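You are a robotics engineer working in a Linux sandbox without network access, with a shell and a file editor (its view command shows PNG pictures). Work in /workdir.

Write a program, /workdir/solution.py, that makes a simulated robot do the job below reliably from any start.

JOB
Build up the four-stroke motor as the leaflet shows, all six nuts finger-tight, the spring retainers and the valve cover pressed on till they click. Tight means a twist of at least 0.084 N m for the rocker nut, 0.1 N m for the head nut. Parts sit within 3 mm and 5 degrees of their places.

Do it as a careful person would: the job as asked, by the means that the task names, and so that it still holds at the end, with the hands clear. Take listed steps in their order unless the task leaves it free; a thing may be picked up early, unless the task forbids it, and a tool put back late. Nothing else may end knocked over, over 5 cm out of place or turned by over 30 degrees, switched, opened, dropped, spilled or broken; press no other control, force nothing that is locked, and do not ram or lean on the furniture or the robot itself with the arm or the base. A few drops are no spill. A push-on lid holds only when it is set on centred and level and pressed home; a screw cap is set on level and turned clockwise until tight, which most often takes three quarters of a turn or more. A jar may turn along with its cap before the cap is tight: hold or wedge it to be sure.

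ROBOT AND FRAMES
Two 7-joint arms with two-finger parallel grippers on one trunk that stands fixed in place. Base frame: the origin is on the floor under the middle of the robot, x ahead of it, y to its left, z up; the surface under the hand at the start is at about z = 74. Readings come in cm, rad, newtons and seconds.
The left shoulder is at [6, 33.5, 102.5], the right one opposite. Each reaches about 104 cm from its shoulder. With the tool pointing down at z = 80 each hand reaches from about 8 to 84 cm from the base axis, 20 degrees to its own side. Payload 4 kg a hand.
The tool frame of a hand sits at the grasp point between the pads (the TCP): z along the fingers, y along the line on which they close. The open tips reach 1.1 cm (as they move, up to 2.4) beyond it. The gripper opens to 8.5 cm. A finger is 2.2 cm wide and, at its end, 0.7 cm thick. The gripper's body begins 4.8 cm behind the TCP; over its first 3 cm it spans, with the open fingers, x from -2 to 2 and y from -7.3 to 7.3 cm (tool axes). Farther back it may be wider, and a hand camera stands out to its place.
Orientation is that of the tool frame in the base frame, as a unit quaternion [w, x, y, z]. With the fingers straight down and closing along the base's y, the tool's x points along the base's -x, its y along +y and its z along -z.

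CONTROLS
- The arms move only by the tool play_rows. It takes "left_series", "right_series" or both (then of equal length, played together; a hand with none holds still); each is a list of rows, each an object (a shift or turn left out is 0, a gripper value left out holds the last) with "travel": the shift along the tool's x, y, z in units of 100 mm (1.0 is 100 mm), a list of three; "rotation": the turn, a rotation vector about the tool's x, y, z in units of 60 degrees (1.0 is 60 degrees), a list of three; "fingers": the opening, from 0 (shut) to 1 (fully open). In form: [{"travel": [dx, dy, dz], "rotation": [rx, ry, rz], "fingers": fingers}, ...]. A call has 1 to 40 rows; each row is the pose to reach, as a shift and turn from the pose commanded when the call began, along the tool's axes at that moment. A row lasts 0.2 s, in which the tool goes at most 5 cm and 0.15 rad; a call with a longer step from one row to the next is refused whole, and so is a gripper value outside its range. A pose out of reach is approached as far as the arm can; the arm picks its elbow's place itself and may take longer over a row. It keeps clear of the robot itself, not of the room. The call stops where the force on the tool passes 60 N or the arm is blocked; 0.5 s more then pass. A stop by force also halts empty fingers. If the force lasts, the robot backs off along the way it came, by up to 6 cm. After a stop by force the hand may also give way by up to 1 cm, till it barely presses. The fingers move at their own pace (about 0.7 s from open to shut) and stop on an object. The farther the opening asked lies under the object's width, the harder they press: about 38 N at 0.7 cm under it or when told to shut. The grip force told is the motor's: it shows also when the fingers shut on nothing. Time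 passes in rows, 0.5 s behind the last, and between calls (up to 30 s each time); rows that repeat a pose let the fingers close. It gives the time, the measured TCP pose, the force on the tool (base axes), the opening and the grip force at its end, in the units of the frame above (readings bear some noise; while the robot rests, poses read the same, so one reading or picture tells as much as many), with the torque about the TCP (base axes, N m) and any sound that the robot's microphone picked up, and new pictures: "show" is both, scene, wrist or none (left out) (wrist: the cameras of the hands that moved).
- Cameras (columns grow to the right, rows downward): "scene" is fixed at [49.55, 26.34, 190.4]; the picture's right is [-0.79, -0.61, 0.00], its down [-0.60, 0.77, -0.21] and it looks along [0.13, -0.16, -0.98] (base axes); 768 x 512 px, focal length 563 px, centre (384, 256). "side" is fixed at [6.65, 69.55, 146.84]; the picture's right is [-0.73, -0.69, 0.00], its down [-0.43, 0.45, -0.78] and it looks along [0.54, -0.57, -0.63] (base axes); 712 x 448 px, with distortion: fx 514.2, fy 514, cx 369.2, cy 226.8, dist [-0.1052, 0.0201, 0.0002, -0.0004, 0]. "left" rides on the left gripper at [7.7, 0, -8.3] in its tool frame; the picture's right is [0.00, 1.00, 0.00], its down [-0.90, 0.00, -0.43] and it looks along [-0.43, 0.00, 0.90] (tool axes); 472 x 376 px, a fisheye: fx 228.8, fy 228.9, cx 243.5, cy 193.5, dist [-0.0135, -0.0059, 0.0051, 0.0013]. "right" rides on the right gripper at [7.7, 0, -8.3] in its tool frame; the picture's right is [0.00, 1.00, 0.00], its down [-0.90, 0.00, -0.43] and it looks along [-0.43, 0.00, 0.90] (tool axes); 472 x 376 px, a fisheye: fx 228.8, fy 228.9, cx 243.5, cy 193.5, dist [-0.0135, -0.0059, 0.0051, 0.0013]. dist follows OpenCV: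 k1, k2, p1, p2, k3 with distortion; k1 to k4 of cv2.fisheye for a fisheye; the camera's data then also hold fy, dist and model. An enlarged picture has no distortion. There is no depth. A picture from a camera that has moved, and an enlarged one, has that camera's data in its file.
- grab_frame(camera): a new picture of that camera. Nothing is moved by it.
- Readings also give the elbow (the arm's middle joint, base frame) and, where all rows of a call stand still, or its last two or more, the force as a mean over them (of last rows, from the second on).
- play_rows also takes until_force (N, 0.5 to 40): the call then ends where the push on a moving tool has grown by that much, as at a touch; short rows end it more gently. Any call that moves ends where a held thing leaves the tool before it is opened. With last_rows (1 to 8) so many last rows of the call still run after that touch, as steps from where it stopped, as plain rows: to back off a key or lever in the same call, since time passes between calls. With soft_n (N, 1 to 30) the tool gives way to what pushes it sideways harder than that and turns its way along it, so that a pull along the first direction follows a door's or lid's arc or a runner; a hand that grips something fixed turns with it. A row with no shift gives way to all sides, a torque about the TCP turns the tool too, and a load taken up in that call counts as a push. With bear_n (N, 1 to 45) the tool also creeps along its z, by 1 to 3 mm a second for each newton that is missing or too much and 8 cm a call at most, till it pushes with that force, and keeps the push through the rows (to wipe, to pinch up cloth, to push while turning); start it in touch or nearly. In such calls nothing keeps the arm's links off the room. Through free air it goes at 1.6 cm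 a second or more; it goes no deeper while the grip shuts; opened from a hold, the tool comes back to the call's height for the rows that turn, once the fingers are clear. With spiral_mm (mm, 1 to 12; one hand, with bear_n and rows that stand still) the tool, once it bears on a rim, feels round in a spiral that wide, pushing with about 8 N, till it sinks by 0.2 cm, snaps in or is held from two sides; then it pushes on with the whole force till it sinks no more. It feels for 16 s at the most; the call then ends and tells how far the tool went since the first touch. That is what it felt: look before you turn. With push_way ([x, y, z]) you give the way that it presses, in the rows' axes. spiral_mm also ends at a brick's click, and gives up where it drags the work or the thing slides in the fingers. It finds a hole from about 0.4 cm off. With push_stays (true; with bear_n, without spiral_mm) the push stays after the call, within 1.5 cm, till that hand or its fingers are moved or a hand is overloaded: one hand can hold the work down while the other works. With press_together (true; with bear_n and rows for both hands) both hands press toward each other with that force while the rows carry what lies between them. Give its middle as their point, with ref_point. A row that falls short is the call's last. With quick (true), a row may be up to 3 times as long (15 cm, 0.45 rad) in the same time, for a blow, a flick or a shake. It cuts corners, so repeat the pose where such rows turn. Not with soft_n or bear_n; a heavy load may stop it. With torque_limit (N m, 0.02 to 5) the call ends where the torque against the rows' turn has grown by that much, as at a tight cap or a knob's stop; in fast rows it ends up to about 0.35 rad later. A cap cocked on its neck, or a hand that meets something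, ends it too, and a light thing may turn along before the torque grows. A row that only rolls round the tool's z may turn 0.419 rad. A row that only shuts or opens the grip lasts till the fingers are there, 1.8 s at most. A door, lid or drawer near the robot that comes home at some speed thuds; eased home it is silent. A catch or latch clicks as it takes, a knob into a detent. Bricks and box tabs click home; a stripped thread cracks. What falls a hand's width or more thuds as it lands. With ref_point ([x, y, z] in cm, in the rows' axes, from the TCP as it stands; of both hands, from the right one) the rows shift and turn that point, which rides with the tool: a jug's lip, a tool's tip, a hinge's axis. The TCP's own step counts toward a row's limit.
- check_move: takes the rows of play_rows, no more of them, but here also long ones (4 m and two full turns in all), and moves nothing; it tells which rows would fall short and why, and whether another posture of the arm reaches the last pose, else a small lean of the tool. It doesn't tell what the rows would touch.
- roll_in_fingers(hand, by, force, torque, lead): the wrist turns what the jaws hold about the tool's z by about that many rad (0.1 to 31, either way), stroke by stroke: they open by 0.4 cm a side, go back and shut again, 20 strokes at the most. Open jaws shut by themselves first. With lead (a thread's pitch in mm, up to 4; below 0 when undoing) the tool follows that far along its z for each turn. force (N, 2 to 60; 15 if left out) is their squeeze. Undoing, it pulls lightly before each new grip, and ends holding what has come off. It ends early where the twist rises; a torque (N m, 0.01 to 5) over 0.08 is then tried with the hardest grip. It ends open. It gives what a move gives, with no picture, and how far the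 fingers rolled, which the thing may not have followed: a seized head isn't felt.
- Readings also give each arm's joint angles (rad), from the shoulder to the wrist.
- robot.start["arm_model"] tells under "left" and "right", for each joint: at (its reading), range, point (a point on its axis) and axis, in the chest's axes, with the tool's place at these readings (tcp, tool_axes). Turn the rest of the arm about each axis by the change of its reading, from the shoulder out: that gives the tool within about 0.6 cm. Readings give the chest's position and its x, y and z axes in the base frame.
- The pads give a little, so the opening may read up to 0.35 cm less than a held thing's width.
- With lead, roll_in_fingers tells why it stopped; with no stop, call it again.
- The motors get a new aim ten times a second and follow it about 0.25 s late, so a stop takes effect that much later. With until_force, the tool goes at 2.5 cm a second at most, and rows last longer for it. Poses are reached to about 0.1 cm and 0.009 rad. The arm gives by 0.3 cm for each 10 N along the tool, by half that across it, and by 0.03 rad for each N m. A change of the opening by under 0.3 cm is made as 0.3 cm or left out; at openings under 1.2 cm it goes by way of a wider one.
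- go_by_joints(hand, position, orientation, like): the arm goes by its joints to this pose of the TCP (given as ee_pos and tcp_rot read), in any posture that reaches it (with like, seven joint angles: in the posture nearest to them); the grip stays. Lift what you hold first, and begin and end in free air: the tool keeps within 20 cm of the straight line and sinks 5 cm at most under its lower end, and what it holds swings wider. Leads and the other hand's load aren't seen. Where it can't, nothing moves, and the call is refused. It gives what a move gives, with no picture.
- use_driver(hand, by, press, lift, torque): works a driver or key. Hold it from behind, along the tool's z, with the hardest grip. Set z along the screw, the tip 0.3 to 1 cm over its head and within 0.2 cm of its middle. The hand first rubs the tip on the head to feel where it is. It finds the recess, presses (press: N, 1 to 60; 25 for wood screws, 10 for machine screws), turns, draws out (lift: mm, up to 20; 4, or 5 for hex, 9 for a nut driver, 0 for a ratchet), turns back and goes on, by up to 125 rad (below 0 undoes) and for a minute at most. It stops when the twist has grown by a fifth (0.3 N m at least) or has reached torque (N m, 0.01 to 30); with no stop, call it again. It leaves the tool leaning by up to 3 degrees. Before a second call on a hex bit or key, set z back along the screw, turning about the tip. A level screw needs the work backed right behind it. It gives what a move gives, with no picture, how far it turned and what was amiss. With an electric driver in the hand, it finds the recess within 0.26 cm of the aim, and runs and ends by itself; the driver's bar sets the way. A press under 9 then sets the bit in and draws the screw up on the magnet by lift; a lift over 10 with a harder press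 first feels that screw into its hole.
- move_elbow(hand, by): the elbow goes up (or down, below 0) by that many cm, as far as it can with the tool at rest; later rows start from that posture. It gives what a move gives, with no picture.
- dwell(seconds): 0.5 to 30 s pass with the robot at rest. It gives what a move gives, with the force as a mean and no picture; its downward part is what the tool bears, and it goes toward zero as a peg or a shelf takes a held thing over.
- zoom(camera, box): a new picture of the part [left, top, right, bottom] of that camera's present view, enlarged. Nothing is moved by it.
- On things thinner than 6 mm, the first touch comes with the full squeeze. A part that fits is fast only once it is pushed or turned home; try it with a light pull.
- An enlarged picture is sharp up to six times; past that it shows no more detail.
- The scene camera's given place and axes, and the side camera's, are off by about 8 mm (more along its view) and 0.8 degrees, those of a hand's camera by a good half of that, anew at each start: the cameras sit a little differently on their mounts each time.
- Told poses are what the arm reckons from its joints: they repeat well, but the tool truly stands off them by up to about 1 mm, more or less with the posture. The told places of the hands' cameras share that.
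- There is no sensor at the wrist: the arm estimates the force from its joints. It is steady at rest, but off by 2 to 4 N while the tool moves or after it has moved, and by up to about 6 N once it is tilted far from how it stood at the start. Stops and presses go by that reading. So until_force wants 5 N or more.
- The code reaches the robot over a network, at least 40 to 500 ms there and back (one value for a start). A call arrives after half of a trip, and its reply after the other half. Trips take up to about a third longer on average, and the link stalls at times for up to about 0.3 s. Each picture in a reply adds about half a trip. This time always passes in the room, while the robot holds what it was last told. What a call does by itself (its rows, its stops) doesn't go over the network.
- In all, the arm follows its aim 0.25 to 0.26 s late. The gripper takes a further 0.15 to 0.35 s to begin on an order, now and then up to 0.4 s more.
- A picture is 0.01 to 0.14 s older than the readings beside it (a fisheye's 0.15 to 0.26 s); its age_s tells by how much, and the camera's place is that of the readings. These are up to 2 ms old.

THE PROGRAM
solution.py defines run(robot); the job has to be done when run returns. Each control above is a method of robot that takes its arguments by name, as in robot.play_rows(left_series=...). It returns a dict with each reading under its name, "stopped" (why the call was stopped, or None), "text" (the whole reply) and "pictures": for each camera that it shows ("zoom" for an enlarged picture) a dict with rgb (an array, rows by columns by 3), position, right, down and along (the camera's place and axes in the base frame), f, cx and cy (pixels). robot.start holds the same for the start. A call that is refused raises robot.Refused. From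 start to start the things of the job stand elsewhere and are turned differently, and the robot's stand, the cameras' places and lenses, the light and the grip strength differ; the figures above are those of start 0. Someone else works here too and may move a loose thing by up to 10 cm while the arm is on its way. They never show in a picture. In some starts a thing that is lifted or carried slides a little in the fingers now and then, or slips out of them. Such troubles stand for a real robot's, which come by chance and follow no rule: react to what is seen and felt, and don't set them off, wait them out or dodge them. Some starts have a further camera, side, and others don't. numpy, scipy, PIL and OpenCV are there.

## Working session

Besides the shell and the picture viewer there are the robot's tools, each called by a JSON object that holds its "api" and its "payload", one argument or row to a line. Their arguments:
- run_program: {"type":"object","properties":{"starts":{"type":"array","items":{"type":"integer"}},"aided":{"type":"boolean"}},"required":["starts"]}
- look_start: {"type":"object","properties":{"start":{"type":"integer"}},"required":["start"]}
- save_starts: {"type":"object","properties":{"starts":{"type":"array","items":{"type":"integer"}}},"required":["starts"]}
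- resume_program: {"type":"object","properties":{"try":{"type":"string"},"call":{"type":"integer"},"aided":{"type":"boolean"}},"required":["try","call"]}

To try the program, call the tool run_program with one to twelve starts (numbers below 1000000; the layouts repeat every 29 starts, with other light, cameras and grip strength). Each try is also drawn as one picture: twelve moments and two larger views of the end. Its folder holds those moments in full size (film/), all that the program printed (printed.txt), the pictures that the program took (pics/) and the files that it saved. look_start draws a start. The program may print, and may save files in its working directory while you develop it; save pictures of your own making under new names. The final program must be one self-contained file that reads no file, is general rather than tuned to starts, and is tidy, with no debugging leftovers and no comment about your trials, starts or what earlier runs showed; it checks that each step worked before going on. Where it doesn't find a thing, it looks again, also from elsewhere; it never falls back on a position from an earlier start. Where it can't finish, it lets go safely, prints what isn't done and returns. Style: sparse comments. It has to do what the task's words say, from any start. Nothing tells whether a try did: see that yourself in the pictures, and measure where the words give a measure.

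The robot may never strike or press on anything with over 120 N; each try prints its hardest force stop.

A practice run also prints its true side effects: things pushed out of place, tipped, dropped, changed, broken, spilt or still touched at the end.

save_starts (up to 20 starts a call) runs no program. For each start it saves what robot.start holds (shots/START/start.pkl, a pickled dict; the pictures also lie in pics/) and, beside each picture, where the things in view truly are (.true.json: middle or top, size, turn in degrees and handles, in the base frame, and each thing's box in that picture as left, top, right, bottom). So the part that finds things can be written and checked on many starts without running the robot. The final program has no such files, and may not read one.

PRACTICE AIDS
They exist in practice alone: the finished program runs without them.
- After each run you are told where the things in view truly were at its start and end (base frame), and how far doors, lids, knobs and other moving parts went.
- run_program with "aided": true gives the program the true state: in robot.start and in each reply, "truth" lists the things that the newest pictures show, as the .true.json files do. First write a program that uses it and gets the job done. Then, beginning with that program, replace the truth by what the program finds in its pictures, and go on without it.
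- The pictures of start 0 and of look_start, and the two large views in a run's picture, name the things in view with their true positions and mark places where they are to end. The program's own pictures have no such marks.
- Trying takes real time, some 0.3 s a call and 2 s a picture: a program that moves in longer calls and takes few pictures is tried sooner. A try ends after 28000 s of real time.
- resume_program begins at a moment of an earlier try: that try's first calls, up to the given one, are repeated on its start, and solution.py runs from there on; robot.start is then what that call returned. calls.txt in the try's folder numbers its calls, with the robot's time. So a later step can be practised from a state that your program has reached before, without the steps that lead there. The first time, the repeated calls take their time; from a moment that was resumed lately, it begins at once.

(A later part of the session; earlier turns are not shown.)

{"api": "run_program", "payload": {
  "starts": [0,1,2,3,4,5,6,7,8,9,10,11]
}}

```text
start 0: the program ran to its end; ended at 42 s after 56 calls; force stops 0; side effects: none; picture: runs/007_start0/film.png
truly, at the start (base frame, cm): head gasket middle [69.7, 30.0, 75.7], turned -77.0 degrees; cylinder head middle [51.6, 23.4, 77.7], turned 83.0 degrees; guide plate middle [55.1, 46.3, 74.8], turned -82.0 degrees; push rod middle [71.9, -12.5, 80.1], turned -82.0 degrees; blue valve spring middle [71.9, 16.7, 75.2], turned 153.0 degrees; rocker arm middle [85.6, -32.7, 74.6], turned 66.0 degrees; push rod middle [72.5, -17.4, 80.1], turned -82.0 degrees; blue valve spring middle [50.5, -3.0, 75.2], turned -116.0 degrees; rocker arm middle [68.3, -5.7, 74.6], turned 33.0 degrees; head nut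 middle [48.4, 9.9, 74.8], turned -88.0 degrees; head nut middle [69.5, -31.4, 74.8], turned -179.0 degrees; head nut middle [56.2, -14.4, 74.8], turned -137.0 degrees; head nut middle [65.5, -27.4, 74.8], turned -33.0 degrees; spring retainer middle [59.9, -4.7, 74.4], turned -122.0 degrees; spring retainer middle [43.6, -25.6, 74.4], turned 135.0 degrees; rocker nut middle [70.2, 3.5, 74.6], turned 12.0 degrees
truly, at the end (base frame, cm): head gasket middle [69.7, 30.0, 75.7], turned -77.0 degrees; cylinder head middle [51.6, 23.4, 77.7], turned 83.0 degrees; guide plate middle [55.1, 46.3, 74.8], turned -82.0 degrees; push rod middle [71.9, -12.5, 80.1], turned -82.0 degrees; blue valve spring middle [71.9, 16.7, 75.2], turned 153.0 degrees; rocker arm middle [85.6, -32.7, 74.6], turned 66.0 degrees; push rod middle [72.5, -17.4, 80.1], turned -82.0 degrees; blue valve spring middle [50.5, -3.0, 75.2], turned -116.0 degrees; rocker arm middle [68.3, -5.7, 74.6], turned 33.0 degrees; head nut middle [48.4, 9.9, 74.8], turned -88.0 degrees; head nut middle [69.5, -31.4, 74.8], turned -179.0 degrees; head nut middle [56.2, -14.4, 74.8], turned -137.0 degrees; head nut middle [65.5, -27.4, 74.8], turned -33.0 degrees; spring retainer middle [59.9, -4.7, 74.4], turned -122.0 degrees; spring retainer middle [43.6, -25.6, 74.4], turned 135.0 degrees; rocker nut middle [70.2, 3.5, 74.6], turned 12.0 degrees

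start 1: the program ran to its end; ended at 83 s after 56 calls; force stops 0; side effects: none; picture: runs/007_start1/film.png
truly, at the start (base frame, cm): head gasket middle [72.7, 15.9, 75.7], turned -89.0 degrees; cylinder head middle [43.8, 5.8, 77.7], turned -85.0 degrees; guide plate middle [61.3, 14.7, 74.8], turned 4.0 degrees; push rod middle [67.6, -21.6, 80.1], turned -76.0 degrees; blue valve spring middle [57.0, -33.4, 75.2], turned -12.0 degrees; rocker arm middle [78.0, -10.4, 74.6], turned -17.0 degrees; push rod middle [68.7, -26.4, 80.1], turned -76.0 degrees; blue valve spring middle [76.5, -27.8, 75.2], turned -50.0 degrees; rocker arm middle [64.1, -15.5, 74.6], turned 109.0 degrees; head nut middle [50.2, -38.1, 74.8], turned -43.0 degrees; head nut middle [77.2, -22.3, 74.8], turned 7.0 degrees; head nut middle [75.5, 5.7, 74.8], turned 55.0 degrees; head nut middle [53.5, -26.8, 74.8], turned 66.0 degrees; spring retainer middle [62.2, 7.6, 74.4], turned 2.0 degrees; spring retainer middle [75.0, -1.4, 74.4], turned -77.0 degrees; rocker nut middle [55.3, 5.5, 74.6], turned 104.0 degrees
truly, at the end (base frame, cm): head gasket middle [72.7, 15.9, 75.7], turned -89.0 degrees; cylinder head middle [43.8, 5.8, 77.7], turned -85.0 degrees; guide plate middle [61.3, 14.7, 74.8], turned 4.0 degrees; push rod middle [67.6, -21.6, 80.1], turned -76.0 degrees; blue valve spring middle [57.0, -33.4, 75.2], turned -12.0 degrees; rocker arm middle [78.0, -10.4, 74.6], turned -17.0 degrees; push rod middle [68.7, -26.4, 80.1], turned -76.0 degrees; blue valve spring middle [76.5, -27.8, 75.2], turned -50.0 degrees; rocker arm middle [64.1, -15.5, 74.6], turned 109.0 degrees; head nut middle [50.2, -38.1, 74.8], turned -43.0 degrees; head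 nut middle [77.2, -22.3, 74.8], turned 7.0 degrees; head nut middle [75.5, 5.7, 74.8], turned 55.0 degrees; head nut middle [53.5, -26.8, 74.8], turned 66.0 degrees; spring retainer middle [62.2, 7.6, 74.4], turned 2.0 degrees; spring retainer middle [75.0, -1.4, 74.4], turned -77.0 degrees; rocker nut middle [55.3, 5.5, 74.6], turned 104.0 degrees

start 2: the program ran to its end; ended at 54 s after 56 calls; force stops 0; side effects: none; picture: runs/007_start2/film.png
truly, at the start (base frame, cm): head gasket middle [69.4, 25.9, 75.7], turned -124.0 degrees; cylinder head middle [40.0, 6.8, 77.7], turned 128.0 degrees; guide plate middle [76.8, 8.6, 74.8], turned 167.0 degrees; push rod middle [72.1, -30.7, 80.1], turned -93.0 degrees; blue valve spring middle [71.5, -10.0, 75.2], turned -58.0 degrees; rocker arm middle [45.6, -14.9, 74.6], turned 161.0 degrees; push rod middle [71.8, -35.6, 80.1], turned -93.0 degrees; blue valve spring middle [65.2, -32.2, 75.2], turned 51.0 degrees; rocker arm middle [71.4, -18.7, 74.6], turned 137.0 degrees; head nut middle [69.5, -24.9, 74.8], turned -126.0 degrees; head nut middle [59.2, -31.4, 74.8], turned -92.0 degrees; head nut middle [64.6, -27.7, 74.8], turned 124.0 degrees; head nut middle [55.4, -5.5, 74.8], turned 83.0 degrees; spring retainer middle [83.6, -34.0, 74.4], turned 109.0 degrees; spring retainer middle [56.1, -13.1, 74.4], turned -115.0 degrees; rocker nut middle [56.9, -0.7, 74.6], turned -51.0 degrees
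truly, at the end (base frame, cm): head gasket middle [69.4, 25.9, 75.7], turned -124.0 degrees; cylinder head middle [40.0, 6.8, 77.7], turned 128.0 degrees; guide plate middle [76.8, 8.6, 74.8], turned 167.0 degrees; push rod middle [72.1, -30.7, 80.1], turned -93.0 degrees; blue valve spring middle [71.5, -10.0, 75.2], turned -58.0 degrees; rocker arm middle [45.6, -14.9, 74.6], turned 161.0 degrees; push rod middle [71.8, -35.6, 80.1], turned -93.0 degrees; blue valve spring middle [65.2, -32.2, 75.2], turned 51.0 degrees; rocker arm middle [71.4, -18.7, 74.6], turned 137.0 degrees; head nut middle [69.5, -24.9, 74.8], turned -126.0 degrees; head nut middle [59.2, -31.4, 74.8], turned -92.0 degrees; head nut middle [64.6, -27.7, 74.8], turned 124.0 degrees; head nut middle [55.4, -5.5, 74.8], turned 83.0 degrees; spring retainer middle [83.6, -34.0, 74.4], turned 109.0 degrees; spring retainer middle [56.1, -13.1, 74.4], turned -115.0 degrees; rocker nut middle [56.9, -0.7, 74.6], turned -51.0 degrees

start 3: the program ran to its end; ended at 63 s after 56 calls; force stops 0; side effects: none; picture: runs/007_start3/film.png
truly, at the start (base frame, cm): head gasket middle [75.7, 31.2, 75.7], turned -88.0 degrees; cylinder head middle [54.7, 34.0, 77.7], turned -103.0 degrees; guide plate middle [54.8, 49.3, 74.8], turned 152.0 degrees; push rod middle [71.5, -16.4, 80.1], turned -87.0 degrees; blue valve spring middle [56.9, -2.0, 75.2], turned 33.0 degrees; rocker arm middle [70.3, -28.6, 74.6], turned 92.0 degrees; push rod middle [71.7, -21.3, 80.1], turned -87.0 degrees; blue valve spring middle [61.6, -2.5, 75.2], turned 164.0 degrees; rocker arm middle [72.5, -3.6, 74.6], turned 116.0 degrees; head nut middle [64.3, 22.9, 74.8], turned -59.0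 degrees; head nut middle [53.2, -9.7, 74.8], turned -15.0 degrees; head nut middle [64.4, -14.0, 74.8], turned 127.0 degrees; head nut middle [69.8, 1.6, 74.8], turned -113.0 degrees; spring retainer middle [57.8, 8.6, 74.4], turned -53.0 degrees; spring retainer middle [74.5, 1.9, 74.4], turned 122.0 degrees; rocker nut middle [66.6, -19.1, 74.6], turned -57.0 degrees
truly, at the end (base frame, cm): head gasket middle [75.7, 31.2, 75.7], turned -88.0 degrees; cylinder head middle [54.7, 34.0, 77.7], turned -103.0 degrees; guide plate middle [54.8, 49.3, 74.8], turned 152.0 degrees; push rod middle [71.5, -16.4, 80.1], turned -87.0 degrees; blue valve spring middle [56.9, -2.0, 75.2], turned 33.0 degrees; rocker arm middle [70.3, -28.6, 74.6], turned 92.0 degrees; push rod middle [71.7, -21.3, 80.1], turned -87.0 degrees; blue valve spring middle [61.6, -2.5, 75.2], turned 164.0 degrees; rocker arm middle [72.5, -3.6, 74.6], turned 116.0 degrees; head nut middle [64.3, 22.9, 74.8], turned -59.0 degrees; head nut middle [53.2, -9.7, 74.8], turned -15.0 degrees; head nut middle [64.4, -14.0, 74.8], turned 127.0 degrees; head nut middle [69.8, 1.6, 74.8], turned -113.0 degrees; spring retainer middle [57.8, 8.6, 74.4], turned -53.0 degrees; spring retainer middle [74.5, 1.9, 74.4], turned 122.0 degrees; rocker nut middle [66.6, -19.1, 74.6], turned -57.0 degrees

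start 4: the program ran to its end; ended at 44 s after 56 calls; force stops 0; side effects: none; picture: runs/007_start4/film.png
truly, at the start (base frame, cm): head gasket middle [63.5, 34.9, 75.7], turned -81.0 degrees; cylinder head middle [44.5, 34.9, 77.7], turned -174.0 degrees; guide plate middle [59.5, 50.1, 74.8], turned -83.0 degrees; push rod middle [72.8, -4.2, 80.1], turned -100.0 degrees; blue valve spring middle [73.8, 22.6, 75.2], turned -2.0 degrees; rocker arm middle [71.1, 6.5, 74.6], turned 175.0 degrees; push rod middle [71.8, -9.0, 80.1], turned -100.0 degrees; blue valve spring middle [71.3, 13.2, 75.2], turned 145.0 degrees; rocker arm middle [51.3, 13.0, 74.6], turned 1.0 degrees; head nut middle [35.1, 10.4, 74.8], turned -38.0 degrees; head nut middle [45.4, -10.2, 74.8], turned 160.0 degrees; head nut middle [49.6, 21.8, 74.8], turned 70.0 degrees; head nut middle [90.4, -22.0, 74.8], turned 163.0 degrees; spring retainer middle [60.1, -2.8, 74.4], turned -107.0 degrees; spring retainer middle [63.8, -7.3, 74.4], turned 134.0 degrees; rocker nut middle [58.2, -13.3, 74.6], turned -178.0 degrees
truly, at the end (base frame, cm): head gasket middle [63.5, 34.9, 75.7], turned -81.0 degrees; cylinder head middle [44.5, 34.9, 77.7], turned -174.0 degrees; guide plate middle [59.5, 50.1, 74.8], turned -83.0 degrees; push rod middle [72.8, -4.2, 80.1], turned -100.0 degrees; blue valve spring middle [73.8, 22.6, 75.2], turned -2.0 degrees; rocker arm middle [71.1, 6.5, 74.6], turned 175.0 degrees; push rod middle [71.8, -9.0, 80.1], turned -100.0 degrees; blue valve spring middle [71.3, 13.2, 75.2], turned 145.0 degrees; rocker arm middle [51.3, 13.0, 74.6], turned 1.0 degrees; head nut middle [35.1, 10.4, 74.8], turned -38.0 degrees;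 head nut middle [45.4, -10.2, 74.8], turned 160.0 degrees; head nut middle [49.6, 21.8, 74.8], turned 70.0 degrees; head nut middle [90.4, -22.0, 74.8], turned 163.0 degrees; spring retainer middle [60.1, -2.8, 74.4], turned -107.0 degrees; spring retainer middle [63.8, -7.3, 74.4], turned 134.0 degrees; rocker nut middle [58.2, -13.3, 74.6], turned -178.0 degrees

start 5: the program ran to its end; ended at 47 s after 56 calls; force stops 0; side effects: none; picture: runs/007_start5/film.png
truly, at the start (base frame, cm): head gasket middle [69.2, 22.3, 75.7], turned -83.0 degrees; cylinder head middle [52.3, 24.5, 77.7], turned 58.0 degrees; guide plate middle [67.2, 47.9, 74.8], turned -146.0 degrees; push rod middle [68.8, -26.2, 80.1], turned -88.0 degrees; blue valve spring middle [64.2, -8.6, 75.2], turned 0.0 degrees; rocker arm middle [60.3, -23.3, 74.6], turned 91.0 degrees; push rod middle [68.9, -31.2, 80.1], turned -88.0 degrees; blue valve spring middle [44.0, 10.3, 75.2], turned -167.0 degrees; rocker arm middle [63.8, -29.5, 74.6], turned -167.0 degrees; head nut middle [43.6, -32.4, 74.8], turned 157.0 degrees; head nut middle [51.3, -9.3, 74.8], turned 120.0 degrees; head nut middle [71.0, -4.1, 74.8], turned 151.0 degrees; head nut middle [40.5, -7.5, 74.8], turned -5.0 degrees; spring retainer middle [49.1, 3.2, 74.4], turned -52.0 degrees; spring retainer middle [46.2, -9.9, 74.4], turned 73.0 degrees; rocker nut middle [50.3, -28.4, 74.6], turned -134.0 degrees
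truly, at the end (base frame, cm): head gasket middle [69.2, 22.3, 75.7], turned -83.0 degrees; cylinder head middle [52.3, 24.5, 77.7], turned 58.0 degrees; guide plate middle [67.2, 47.9, 74.8], turned -146.0 degrees; push rod middle [68.8, -26.2, 80.1], turned -88.0 degrees; blue valve spring middle [64.2, -8.6, 75.2], turned 0.0 degrees; rocker arm middle [60.3, -23.3, 74.6], turned 91.0 degrees; push rod middle [68.9, -31.2, 80.1], turned -88.0 degrees; blue valve spring middle [44.0, 10.3, 75.2], turned -167.0 degrees; rocker arm middle [63.8, -29.5, 74.6], turned -167.0 degrees; head nut middle [43.6, -32.4, 74.8], turned 157.0 degrees; head nut middle [51.3, -9.3, 74.8], turned 120.0 degrees; head nut middle [71.0, -4.1, 74.8], turned 151.0 degrees; head nut middle [40.5, -7.5, 74.8], turned -5.0 degrees; spring retainer middle [49.1, 3.2, 74.4], turned -52.0 degrees; spring retainer middle [46.2, -9.9, 74.4], turned 73.0 degrees; rocker nut middle [50.3, -28.4, 74.6], turned -134.0 degrees

start 6: the program ran to its end; ended at 64 s after 56 calls; force stops 0; side effects: none; picture: runs/007_start6/film.png
truly, at the start (base frame, cm): head gasket middle [66.7, 20.4, 75.7], turned -89.0 degrees; cylinder head middle [42.1, 31.1, 77.7], turned -48.0 degrees; guide plate middle [58.1, 38.9, 74.8], turned -59.0 degrees; push rod middle [66.2, -16.7, 80.1], turned -120.0 degrees; blue valve spring middle [52.2, 5.8, 75.2], turned -150.0 degrees; rocker arm middle [44.5, -21.5, 74.6], turned -35.0 degrees; push rod middle [63.6, -20.9, 80.1], turned -120.0 degrees; blue valve spring middle [64.1, -11.7, 75.2], turned -25.0 degrees; rocker arm middle [50.2, -1.7, 74.6], turned 50.0 degrees; head nut middle [51.8, -9.5, 74.8], turned 132.0 degrees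; head nut middle [58.5, -11.8, 74.8], turned 38.0 degrees; head nut middle [74.0, -2.5, 74.8], turned 150.0 degrees; head nut middle [51.9, -19.2, 74.8], turned -50.0 degrees; spring retainer middle [76.7, -8.8, 74.4], turned -132.0 degrees; spring retainer middle [58.9, 15.6, 74.4], turned -176.0 degrees; rocker nut middle [46.5, -35.9, 74.6], turned 73.0 degrees
truly, at the end (base frame, cm): head gasket middle [66.7, 20.4, 75.7], turned -89.0 degrees; cylinder head middle [42.1, 31.1, 77.7], turned -48.0 degrees; guide plate middle [58.1, 38.9, 74.8], turned -59.0 degrees; push rod middle [66.2, -16.7, 80.1], turned -120.0 degrees; blue valve spring middle [52.2, 5.8, 75.2], turned -150.0 degrees; rocker arm middle [44.5, -21.5, 74.6], turned -35.0 degrees; push rod middle [63.6, -20.9, 80.1], turned -120.0 degrees; blue valve spring middle [64.1, -11.7, 75.2], turned -25.0 degrees; rocker arm middle [50.2, -1.7, 74.6], turned 50.0 degrees; head nut middle [51.8, -9.5, 74.8], turned 132.0 degrees; head nut middle [58.5, -11.8, 74.8], turned 38.0 degrees; head nut middle [74.0, -2.5, 74.8], turned 150.0 degrees; head nut middle [51.9, -19.2, 74.8], turned -50.0 degrees; spring retainer middle [76.7, -8.8, 74.4], turned -132.0 degrees; spring retainer middle [58.9, 15.6, 74.4], turned -176.0 degrees; rocker nut middle [46.5, -35.9, 74.6], turned 73.0 degrees

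start 7: the program ran to its end; ended at 48 s after 56 calls; force stops 0; side effects: none; picture: runs/007_start7/film.png
truly, at the start (base frame, cm): head gasket middle [71.3, 31.4, 75.7], turned -86.0 degrees; cylinder head middle [48.8, 29.7, 77.7], turned 82.0 degrees; guide plate middle [51.9, 15.1, 74.8], turned 126.0 degrees; push rod middle [71.9, -22.4, 80.1], turned -115.0 degrees; blue valve spring middle [55.7, -8.4, 75.2], turned -49.0 degrees; rocker arm middle [65.1, -12.7, 74.6], turned 36.0 degrees; push rod middle [69.8, -26.8, 80.1], turned -115.0 degrees; blue valve spring middle [72.5, 3.9, 75.2], turned -134.0 degrees; rocker arm middle [39.7, -17.5, 74.6], turned 140.0 degrees; head nut middle [50.2, 4.8, 74.8], turned -127.0 degrees; head nut middle [62.6, -19.3, 74.8], turned 140.0 degrees; head nut middle [33.6, -5.4, 74.8], turned 164.0 degrees; head nut middle [50.5, -2.8, 74.8], turned -77.0 degrees; spring retainer middle [44.9, 0.8, 74.4], turned -126.0 degrees; spring retainer middle [57.0, -23.1, 74.4], turned -130.0 degrees; rocker nut middle [70.1, 14.4, 74.6], turned 74.0 degrees
truly, at the end (base frame, cm): head gasket middle [71.3, 31.4, 75.7], turned -86.0 degrees; cylinder head middle [48.8, 29.7, 77.7], turned 82.0 degrees; guide plate middle [51.9, 15.1, 74.8], turned 126.0 degrees; push rod middle [71.9, -22.4, 80.1], turned -115.0 degrees; blue valve spring middle [55.7, -8.4, 75.2], turned -49.0 degrees; rocker arm middle [65.1, -12.7, 74.6], turned 36.0 degrees; push rod middle [69.8, -26.8, 80.1], turned -115.0 degrees; blue valve spring middle [72.5, 3.9, 75.2], turned -134.0 degrees; rocker arm middle [39.7, -17.5, 74.6], turned 140.0 degrees; head nut middle [50.2, 4.8, 74.8], turned -127.0 degrees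; head nut middle [62.6, -19.3, 74.8], turned 140.0 degrees; head nut middle [33.6, -5.4, 74.8], turned 164.0 degrees; head nut middle [50.5, -2.8, 74.8], turned -77.0 degrees; spring retainer middle [44.9, 0.8, 74.4], turned -126.0 degrees; spring retainer middle [57.0, -23.1, 74.4], turned -130.0 degrees; rocker nut middle [70.1, 14.4, 74.6], turned 74.0 degrees

start 8: the program ran to its end; ended at 43 s after 56 calls; force stops 0; side effects: none; picture: runs/007_start8/film.png
truly, at the start (base frame, cm): head gasket middle [65.3, 23.7, 75.7], turned -97.0 degrees; cylinder head middle [35.1, 23.2, 77.7], turned -38.0 degrees; guide plate middle [49.6, 38.9, 74.8], turned 140.0 degrees; push rod middle [65.8, -16.3, 80.1], turned -89.0 degrees; blue valve spring middle [45.7, 2.9, 75.2], turned -124.0 degrees; rocker arm middle [52.7, -26.0, 74.6], turned 110.0 degrees; push rod middle [65.8, -21.2, 80.1], turned -89.0 degrees; blue valve spring middle [71.4, -17.9, 75.2], turned -47.0 degrees; rocker arm middle [45.6, -18.0, 74.6], turned 14.0 degrees; head nut middle [56.9, -10.1, 74.8], turned 83.0 degrees; head nut middle [52.0, 7.9, 74.8], turned -130.0 degrees; head nut middle [50.0, -9.5, 74.8], turned 3.0 degrees; head nut middle [76.9, -2.6, 74.8], turned -39.0 degrees; spring retainer middle [64.3, -5.6, 74.4], turned 35.0 degrees; spring retainer middle [71.3, -7.9, 74.4], turned 18.0 degrees; rocker nut middle [60.0, -24.8, 74.6], turned 132.0 degrees
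truly, at the end (base frame, cm): head gasket middle [65.3, 23.7, 75.7], turned -97.0 degrees; cylinder head middle [35.1, 23.2, 77.7], turned -38.0 degrees; guide plate middle [49.6, 38.9, 74.8], turned 140.0 degrees; push rod middle [65.8, -16.3, 80.1], turned -89.0 degrees; blue valve spring middle [45.7, 2.9, 75.2], turned -124.0 degrees; rocker arm middle [52.7, -26.0, 74.6], turned 110.0 degrees; push rod middle [65.8, -21.2, 80.1], turned -89.0 degrees; blue valve spring middle [71.4, -17.9, 75.2], turned -47.0 degrees; rocker arm middle [45.6, -18.0, 74.6], turned 14.0 degrees; head nut middle [56.9, -10.1, 74.8], turned 83.0 degrees; head nut middle [52.0, 7.9, 74.8], turned -130.0 degrees; head nut middle [50.0, -9.5, 74.8], turned 3.0 degrees; head nut middle [76.9, -2.6, 74.8], turned -39.0 degrees; spring retainer middle [64.3, -5.6, 74.4], turned 35.0 degrees; spring retainer middle [71.3, -7.9, 74.4], turned 18.0 degrees; rocker nut middle [60.0, -24.8, 74.6], turned 132.0 degrees

start 9: the program ran to its end; ended at 54 s after 56 calls; force stops 0; side effects: none; picture: runs/007_start9/film.png
truly, at the start (base frame, cm): head gasket middle [67.5, 26.7, 75.7], turned -118.0 degrees; cylinder head middle [48.2, 22.9, 77.7], turned 85.0 degrees; guide plate middle [54.1, 43.2, 74.8], turned 61.0 degrees; push rod middle [72.7, -21.3, 80.1], turned -102.0 degrees; blue valve spring middle [55.3, -19.9, 75.2], turned 117.0 degrees; rocker arm middle [71.6, -1.0, 74.6], turned 53.0 degrees; push rod middle [71.6, -26.1, 80.1], turned -102.0 degrees; blue valve spring middle [52.8, 10.3, 75.2], turned -105.0 degrees; rocker arm middle [62.6, -24.9, 74.6], turned -144.0 degrees; head nut middle [46.6, 6.6, 74.8], turned -142.0 degrees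; head nut middle [51.1, -6.1, 74.8], turned -27.0 degrees; head nut middle [73.0, 5.5, 74.8], turned -127.0 degrees; head nut middle [41.9, -2.5, 74.8], turned 112.0 degrees; spring retainer middle [75.3, -35.7, 74.4], turned -10.0 degrees; spring retainer middle [69.4, -7.2, 74.4], turned -36.0 degrees; rocker nut middle [64.1, -5.8, 74.6], turned 76.0 degrees
truly, at the end (base frame, cm): head gasket middle [67.5, 26.7, 75.7], turned -118.0 degrees; cylinder head middle [48.2, 22.9, 77.7], turned 85.0 degrees; guide plate middle [54.1, 43.2, 74.8], turned 61.0 degrees; push rod middle [72.7, -21.3, 80.1], turned -102.0 degrees; blue valve spring middle [55.3, -19.9, 75.2], turned 117.0 degrees; rocker arm middle [71.6, -1.0, 74.6], turned 53.0 degrees; push rod middle [71.6, -26.1, 80.1], turned -102.0 degrees; blue valve spring middle [52.8, 10.3, 75.2], turned -105.0 degrees; rocker arm middle [62.6, -24.9, 74.6], turned -144.0 degrees; head nut middle [46.6, 6.6, 74.8], turned -142.0 degrees; head nut middle [51.1, -6.1, 74.8], turned -27.0 degrees; head nut middle [73.0, 5.5, 74.8], turned -127.0 degrees; head nut middle [41.9, -2.5, 74.8], turned 112.0 degrees; spring retainer middle [75.3, -35.7, 74.4], turned -10.0 degrees; spring retainer middle [69.4, -7.2, 74.4], turned -36.0 degrees; rocker nut middle [64.1, -5.8, 74.6], turned 76.0 degrees

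start 10: the program ran to its end; ended at 45 s after 56 calls; force stops 0; side effects: none; picture: runs/007_start10/film.png
truly, at the start (base frame, cm): head gasket middle [69.2, 28.9, 75.7], turned -84.0 degrees; cylinder head middle [51.2, 33.3, 77.7], turned -143.0 degrees; guide plate middle [52.4, 53.2, 74.8], turned -57.0 degrees; push rod middle [73.9, -17.3, 80.1], turned -103.0 degrees; blue valve spring middle [59.5, 1.3, 75.2], turned 67.0 degrees; rocker arm middle [63.3, -3.8, 74.6], turned 93.0 degrees; push rod middle [72.9, -21.9, 80.1], turned -103.0 degrees; blue valve spring middle [70.2, -5.4, 75.2], turned 121.0 degrees; rocker arm middle [62.0, -18.2, 74.6], turned 18.0 degrees; head nut middle [73.3, 17.4, 74.8], turned -145.0 degrees; head nut middle [54.7, -2.1, 74.8], turned -156.0 degrees; head nut middle [49.1, 15.5, 74.8], turned -180.0 degrees; head nut middle [52.4, 6.1, 74.8], turned -149.0 degrees; spring retainer middle [53.3, 11.7, 74.4], turned 69.0 degrees; spring retainer middle [73.9, 2.5, 74.4], turned -32.0 degrees; rocker nut middle [61.3, -7.7, 74.6], turned 174.0 degrees
truly, at the end (base frame, cm): head gasket middle [69.2, 28.9, 75.7], turned -84.0 degrees; cylinder head middle [51.2, 33.3, 77.7], turned -143.0 degrees; guide plate middle [52.4, 53.2, 74.8], turned -57.0 degrees; push rod middle [73.9, -17.3, 80.1], turned -103.0 degrees; blue valve spring middle [59.5, 1.3, 75.2], turned 67.0 degrees; rocker arm middle [63.3, -3.8, 74.6], turned 93.0 degrees; push rod middle [72.9, -21.9, 80.1], turned -103.0 degrees; blue valve spring middle [70.2, -5.4, 75.2], turned 121.0 degrees; rocker arm middle [62.0, -18.2, 74.6], turned 18.0 degrees; head nut middle [73.3, 17.4, 74.8], turned -145.0 degrees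; head nut middle [54.7, -2.1, 74.8], turned -156.0 degrees; head nut middle [49.1, 15.5, 74.8], turned -180.0 degrees; head nut middle [52.4, 6.1, 74.8], turned -149.0 degrees; spring retainer middle [53.3, 11.7, 74.4], turned 69.0 degrees; spring retainer middle [73.9, 2.5, 74.4], turned -32.0 degrees; rocker nut middle [61.3, -7.7, 74.6], turned 174.0 degrees

start 11: the program ran to its end; ended at 42 s after 56 calls; force stops 0; side effects: none; picture: runs/007_start11/film.png
truly, at the start (base frame, cm): head gasket middle [69.7, 33.9, 75.7], turned -77.0 degrees; cylinder head middle [49.2, 36.4, 77.7], turned -108.0 degrees; guide plate middle [49.5, 53.8, 74.8], turned 40.0 degrees; push rod middle [78.3, -12.6, 80.1], turned -93.0 degrees; blue valve spring middle [65.3, 2.2, 75.2], turned -69.0 degrees; rocker arm middle [54.4, -18.7, 74.6], turned 93.0 degrees; push rod middle [78.0, -17.5, 80.1], turned -93.0 degrees; blue valve spring middle [44.8, 6.0, 75.2], turned 135.0 degrees; rocker arm middle [55.8, 19.2, 74.6], turned 177.0 degrees; head nut middle [64.4, 6.3, 74.8], turned -65.0 degrees; head nut middle [68.0, -20.5, 74.8], turned -79.0 degrees; head nut middle [59.2, 10.4, 74.8], turned 49.0 degrees; head nut middle [45.0, 1.3, 74.8], turned -167.0 degrees; spring retainer middle [44.5, -3.6, 74.4], turned -121.0 degrees; spring retainer middle [61.3, -9.4, 74.4], turned -89.0 degrees; rocker nut middle [75.0, -3.4, 74.6], turned 68.0 degrees
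truly, at the end (base frame, cm): head gasket middle [69.7, 33.9, 75.7], turned -77.0 degrees; cylinder head middle [49.2, 36.4, 77.7], turned -108.0 degrees; guide plate middle [49.5, 53.8, 74.8], turned 40.0 degrees; push rod middle [78.3, -12.6, 80.1], turned -93.0 degrees; blue valve spring middle [65.3, 2.2, 75.2], turned -69.0 degrees; rocker arm middle [54.4, -18.7, 74.6], turned 93.0 degrees; push rod middle [78.0, -17.5, 80.1], turned -93.0 degrees; blue valve spring middle [44.8, 6.0, 75.2], turned 135.0 degrees; rocker arm middle [55.8, 19.2, 74.6], turned 177.0 degrees; head nut middle [64.4, 6.3, 74.8], turned -65.0 degrees; head nut middle [68.0, -20.5, 74.8], turned -79.0 degrees; head nut middle [59.2, 10.4, 74.8], turned 49.0 degrees; head nut middle [45.0, 1.3, 74.8], turned -167.0 degrees; spring retainer middle [44.5, -3.6, 74.4], turned -121.0 degrees; spring retainer middle [61.3, -9.4, 74.4], turned -89.0 degrees; rocker nut middle [75.0, -3.4, 74.6], turned 68.0 degrees
```

```bash
cd /workdir; head -2 runs/007_start1/log.txt; df -h /workdir | tail -1; du -sh runs
```

```text
None [ 43.97  41.99 106.04] [-0.625  0.234 -0.494  1.576  0.112  1.36   1.688] 3.3
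None [ 43.98 -42.   106.01] [-0.63   0.236 -0.503  1.576  0.115  1.36   1.686] 16.9
/dev/vda        252G  2.3G   79G   3% /
736M	runs
```

```bash
cd /workdir && ls -la . dev src v | head -120
```

```text
.:
total 52
drwxr-xr-x  9 agent agent 4096 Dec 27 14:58 .
drwxr-xr-x 22 root  root  4096 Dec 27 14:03 ..
drwxr-xr-x  2 agent agent 4096 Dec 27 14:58 dev
drwxr-xr-x  2 agent agent 4096 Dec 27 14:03 pics
drwxr-xr-x 21 agent agent 4096 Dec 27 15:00 runs
drwxr-xr-x 31 agent agent 4096 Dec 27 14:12 shots
-rw-r--r--  1 agent agent 4741 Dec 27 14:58 solution.py
drwxr-xr-x  2 agent agent 4096 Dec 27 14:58 src
drwxr-xr-x  3 agent agent 4096 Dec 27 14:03 start0
-rw-r--r--  1 agent agent  272 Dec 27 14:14 tr.py
drwxr-xr-x  2 agent agent 4096 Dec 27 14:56 v

dev:
total 72
drwxr-xr-x 2 agent agent 4096 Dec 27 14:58 .
drwxr-xr-x 9 agent agent 4096 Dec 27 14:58 ..
-rw-r--r-- 1 agent agent 3098 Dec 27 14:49 base0.py
-rw-r--r-- 1 agent agent 1431 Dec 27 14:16 e1.py
-rw-r--r-- 1 agent agent 1561 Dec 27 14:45 e2.py
-rw-r--r-- 1 agent agent 2679 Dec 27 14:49 e3.py
-rw-r--r-- 1 agent agent 1643 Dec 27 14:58 e4.py
-rw-r--r-- 1 agent agent  975 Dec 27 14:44 m1.py
-rw-r--r-- 1 agent agent 2732 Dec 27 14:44 m2.py
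-rw-r--r-- 1 agent agent 2718 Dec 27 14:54 m3.py
-rw-r--r-- 1 agent agent 2290 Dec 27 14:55 m4.py
-rw-r--r-- 1 agent agent 2378 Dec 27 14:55 m5.py
-rw-r--r-- 1 agent agent 1803 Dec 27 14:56 m6.py
-rw-r--r-- 1 agent agent 1030 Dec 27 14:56 m7.py
-rw-r--r-- 1 agent agent  878 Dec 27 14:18 mont.py
-rw-r--r-- 1 agent agent  766 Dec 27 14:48 o1.py
-rw-r--r-- 1 agent agent 4388 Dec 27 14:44 vis0.py

src:
total 16
drwxr-xr-x 2 agent agent 4096 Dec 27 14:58 .
drwxr-xr-x 9 agent agent 4096 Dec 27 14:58 ..
-rw-r--r-- 1 agent agent 3453 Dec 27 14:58 10_geom.py
-rw-r--r-- 1 agent agent 4039 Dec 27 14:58 20_view.py

v:
total 19404
drwxr-xr-x 2 agent agent    4096 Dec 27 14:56 .
drwxr-xr-x 9 agent agent    4096 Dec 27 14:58 ..
-rw-r--r-- 1 agent agent  727307 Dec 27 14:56 a.png
-rw-r--r-- 1 agent agent 1797638 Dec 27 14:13 b.png
-rw-r--r-- 1 agent agent     793 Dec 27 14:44 g.pkl
-rw-r--r-- 1 agent agent    1265 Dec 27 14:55 g2.pkl
-rw-r--r-- 1 agent agent    3335 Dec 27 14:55 g3.pkl
-rw-r--r-- 1 agent agent    3551 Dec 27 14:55 g4.pkl
-rw-r--r-- 1 agent agent    3836 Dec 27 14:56 g5.pkl
-rw-r--r-- 1 agent agent 3742027 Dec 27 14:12 sc0.png
-rw-r--r-- 1 agent agent 3697169 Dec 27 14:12 sc1.png
-rw-r--r-- 1 agent agent 3413017 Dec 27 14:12 sc2.png
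-rw-r--r-- 1 agent agent 3566985 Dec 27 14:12 sc3.png
-rw-r--r-- 1 agent agent 2886806 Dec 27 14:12 sc4.png
```

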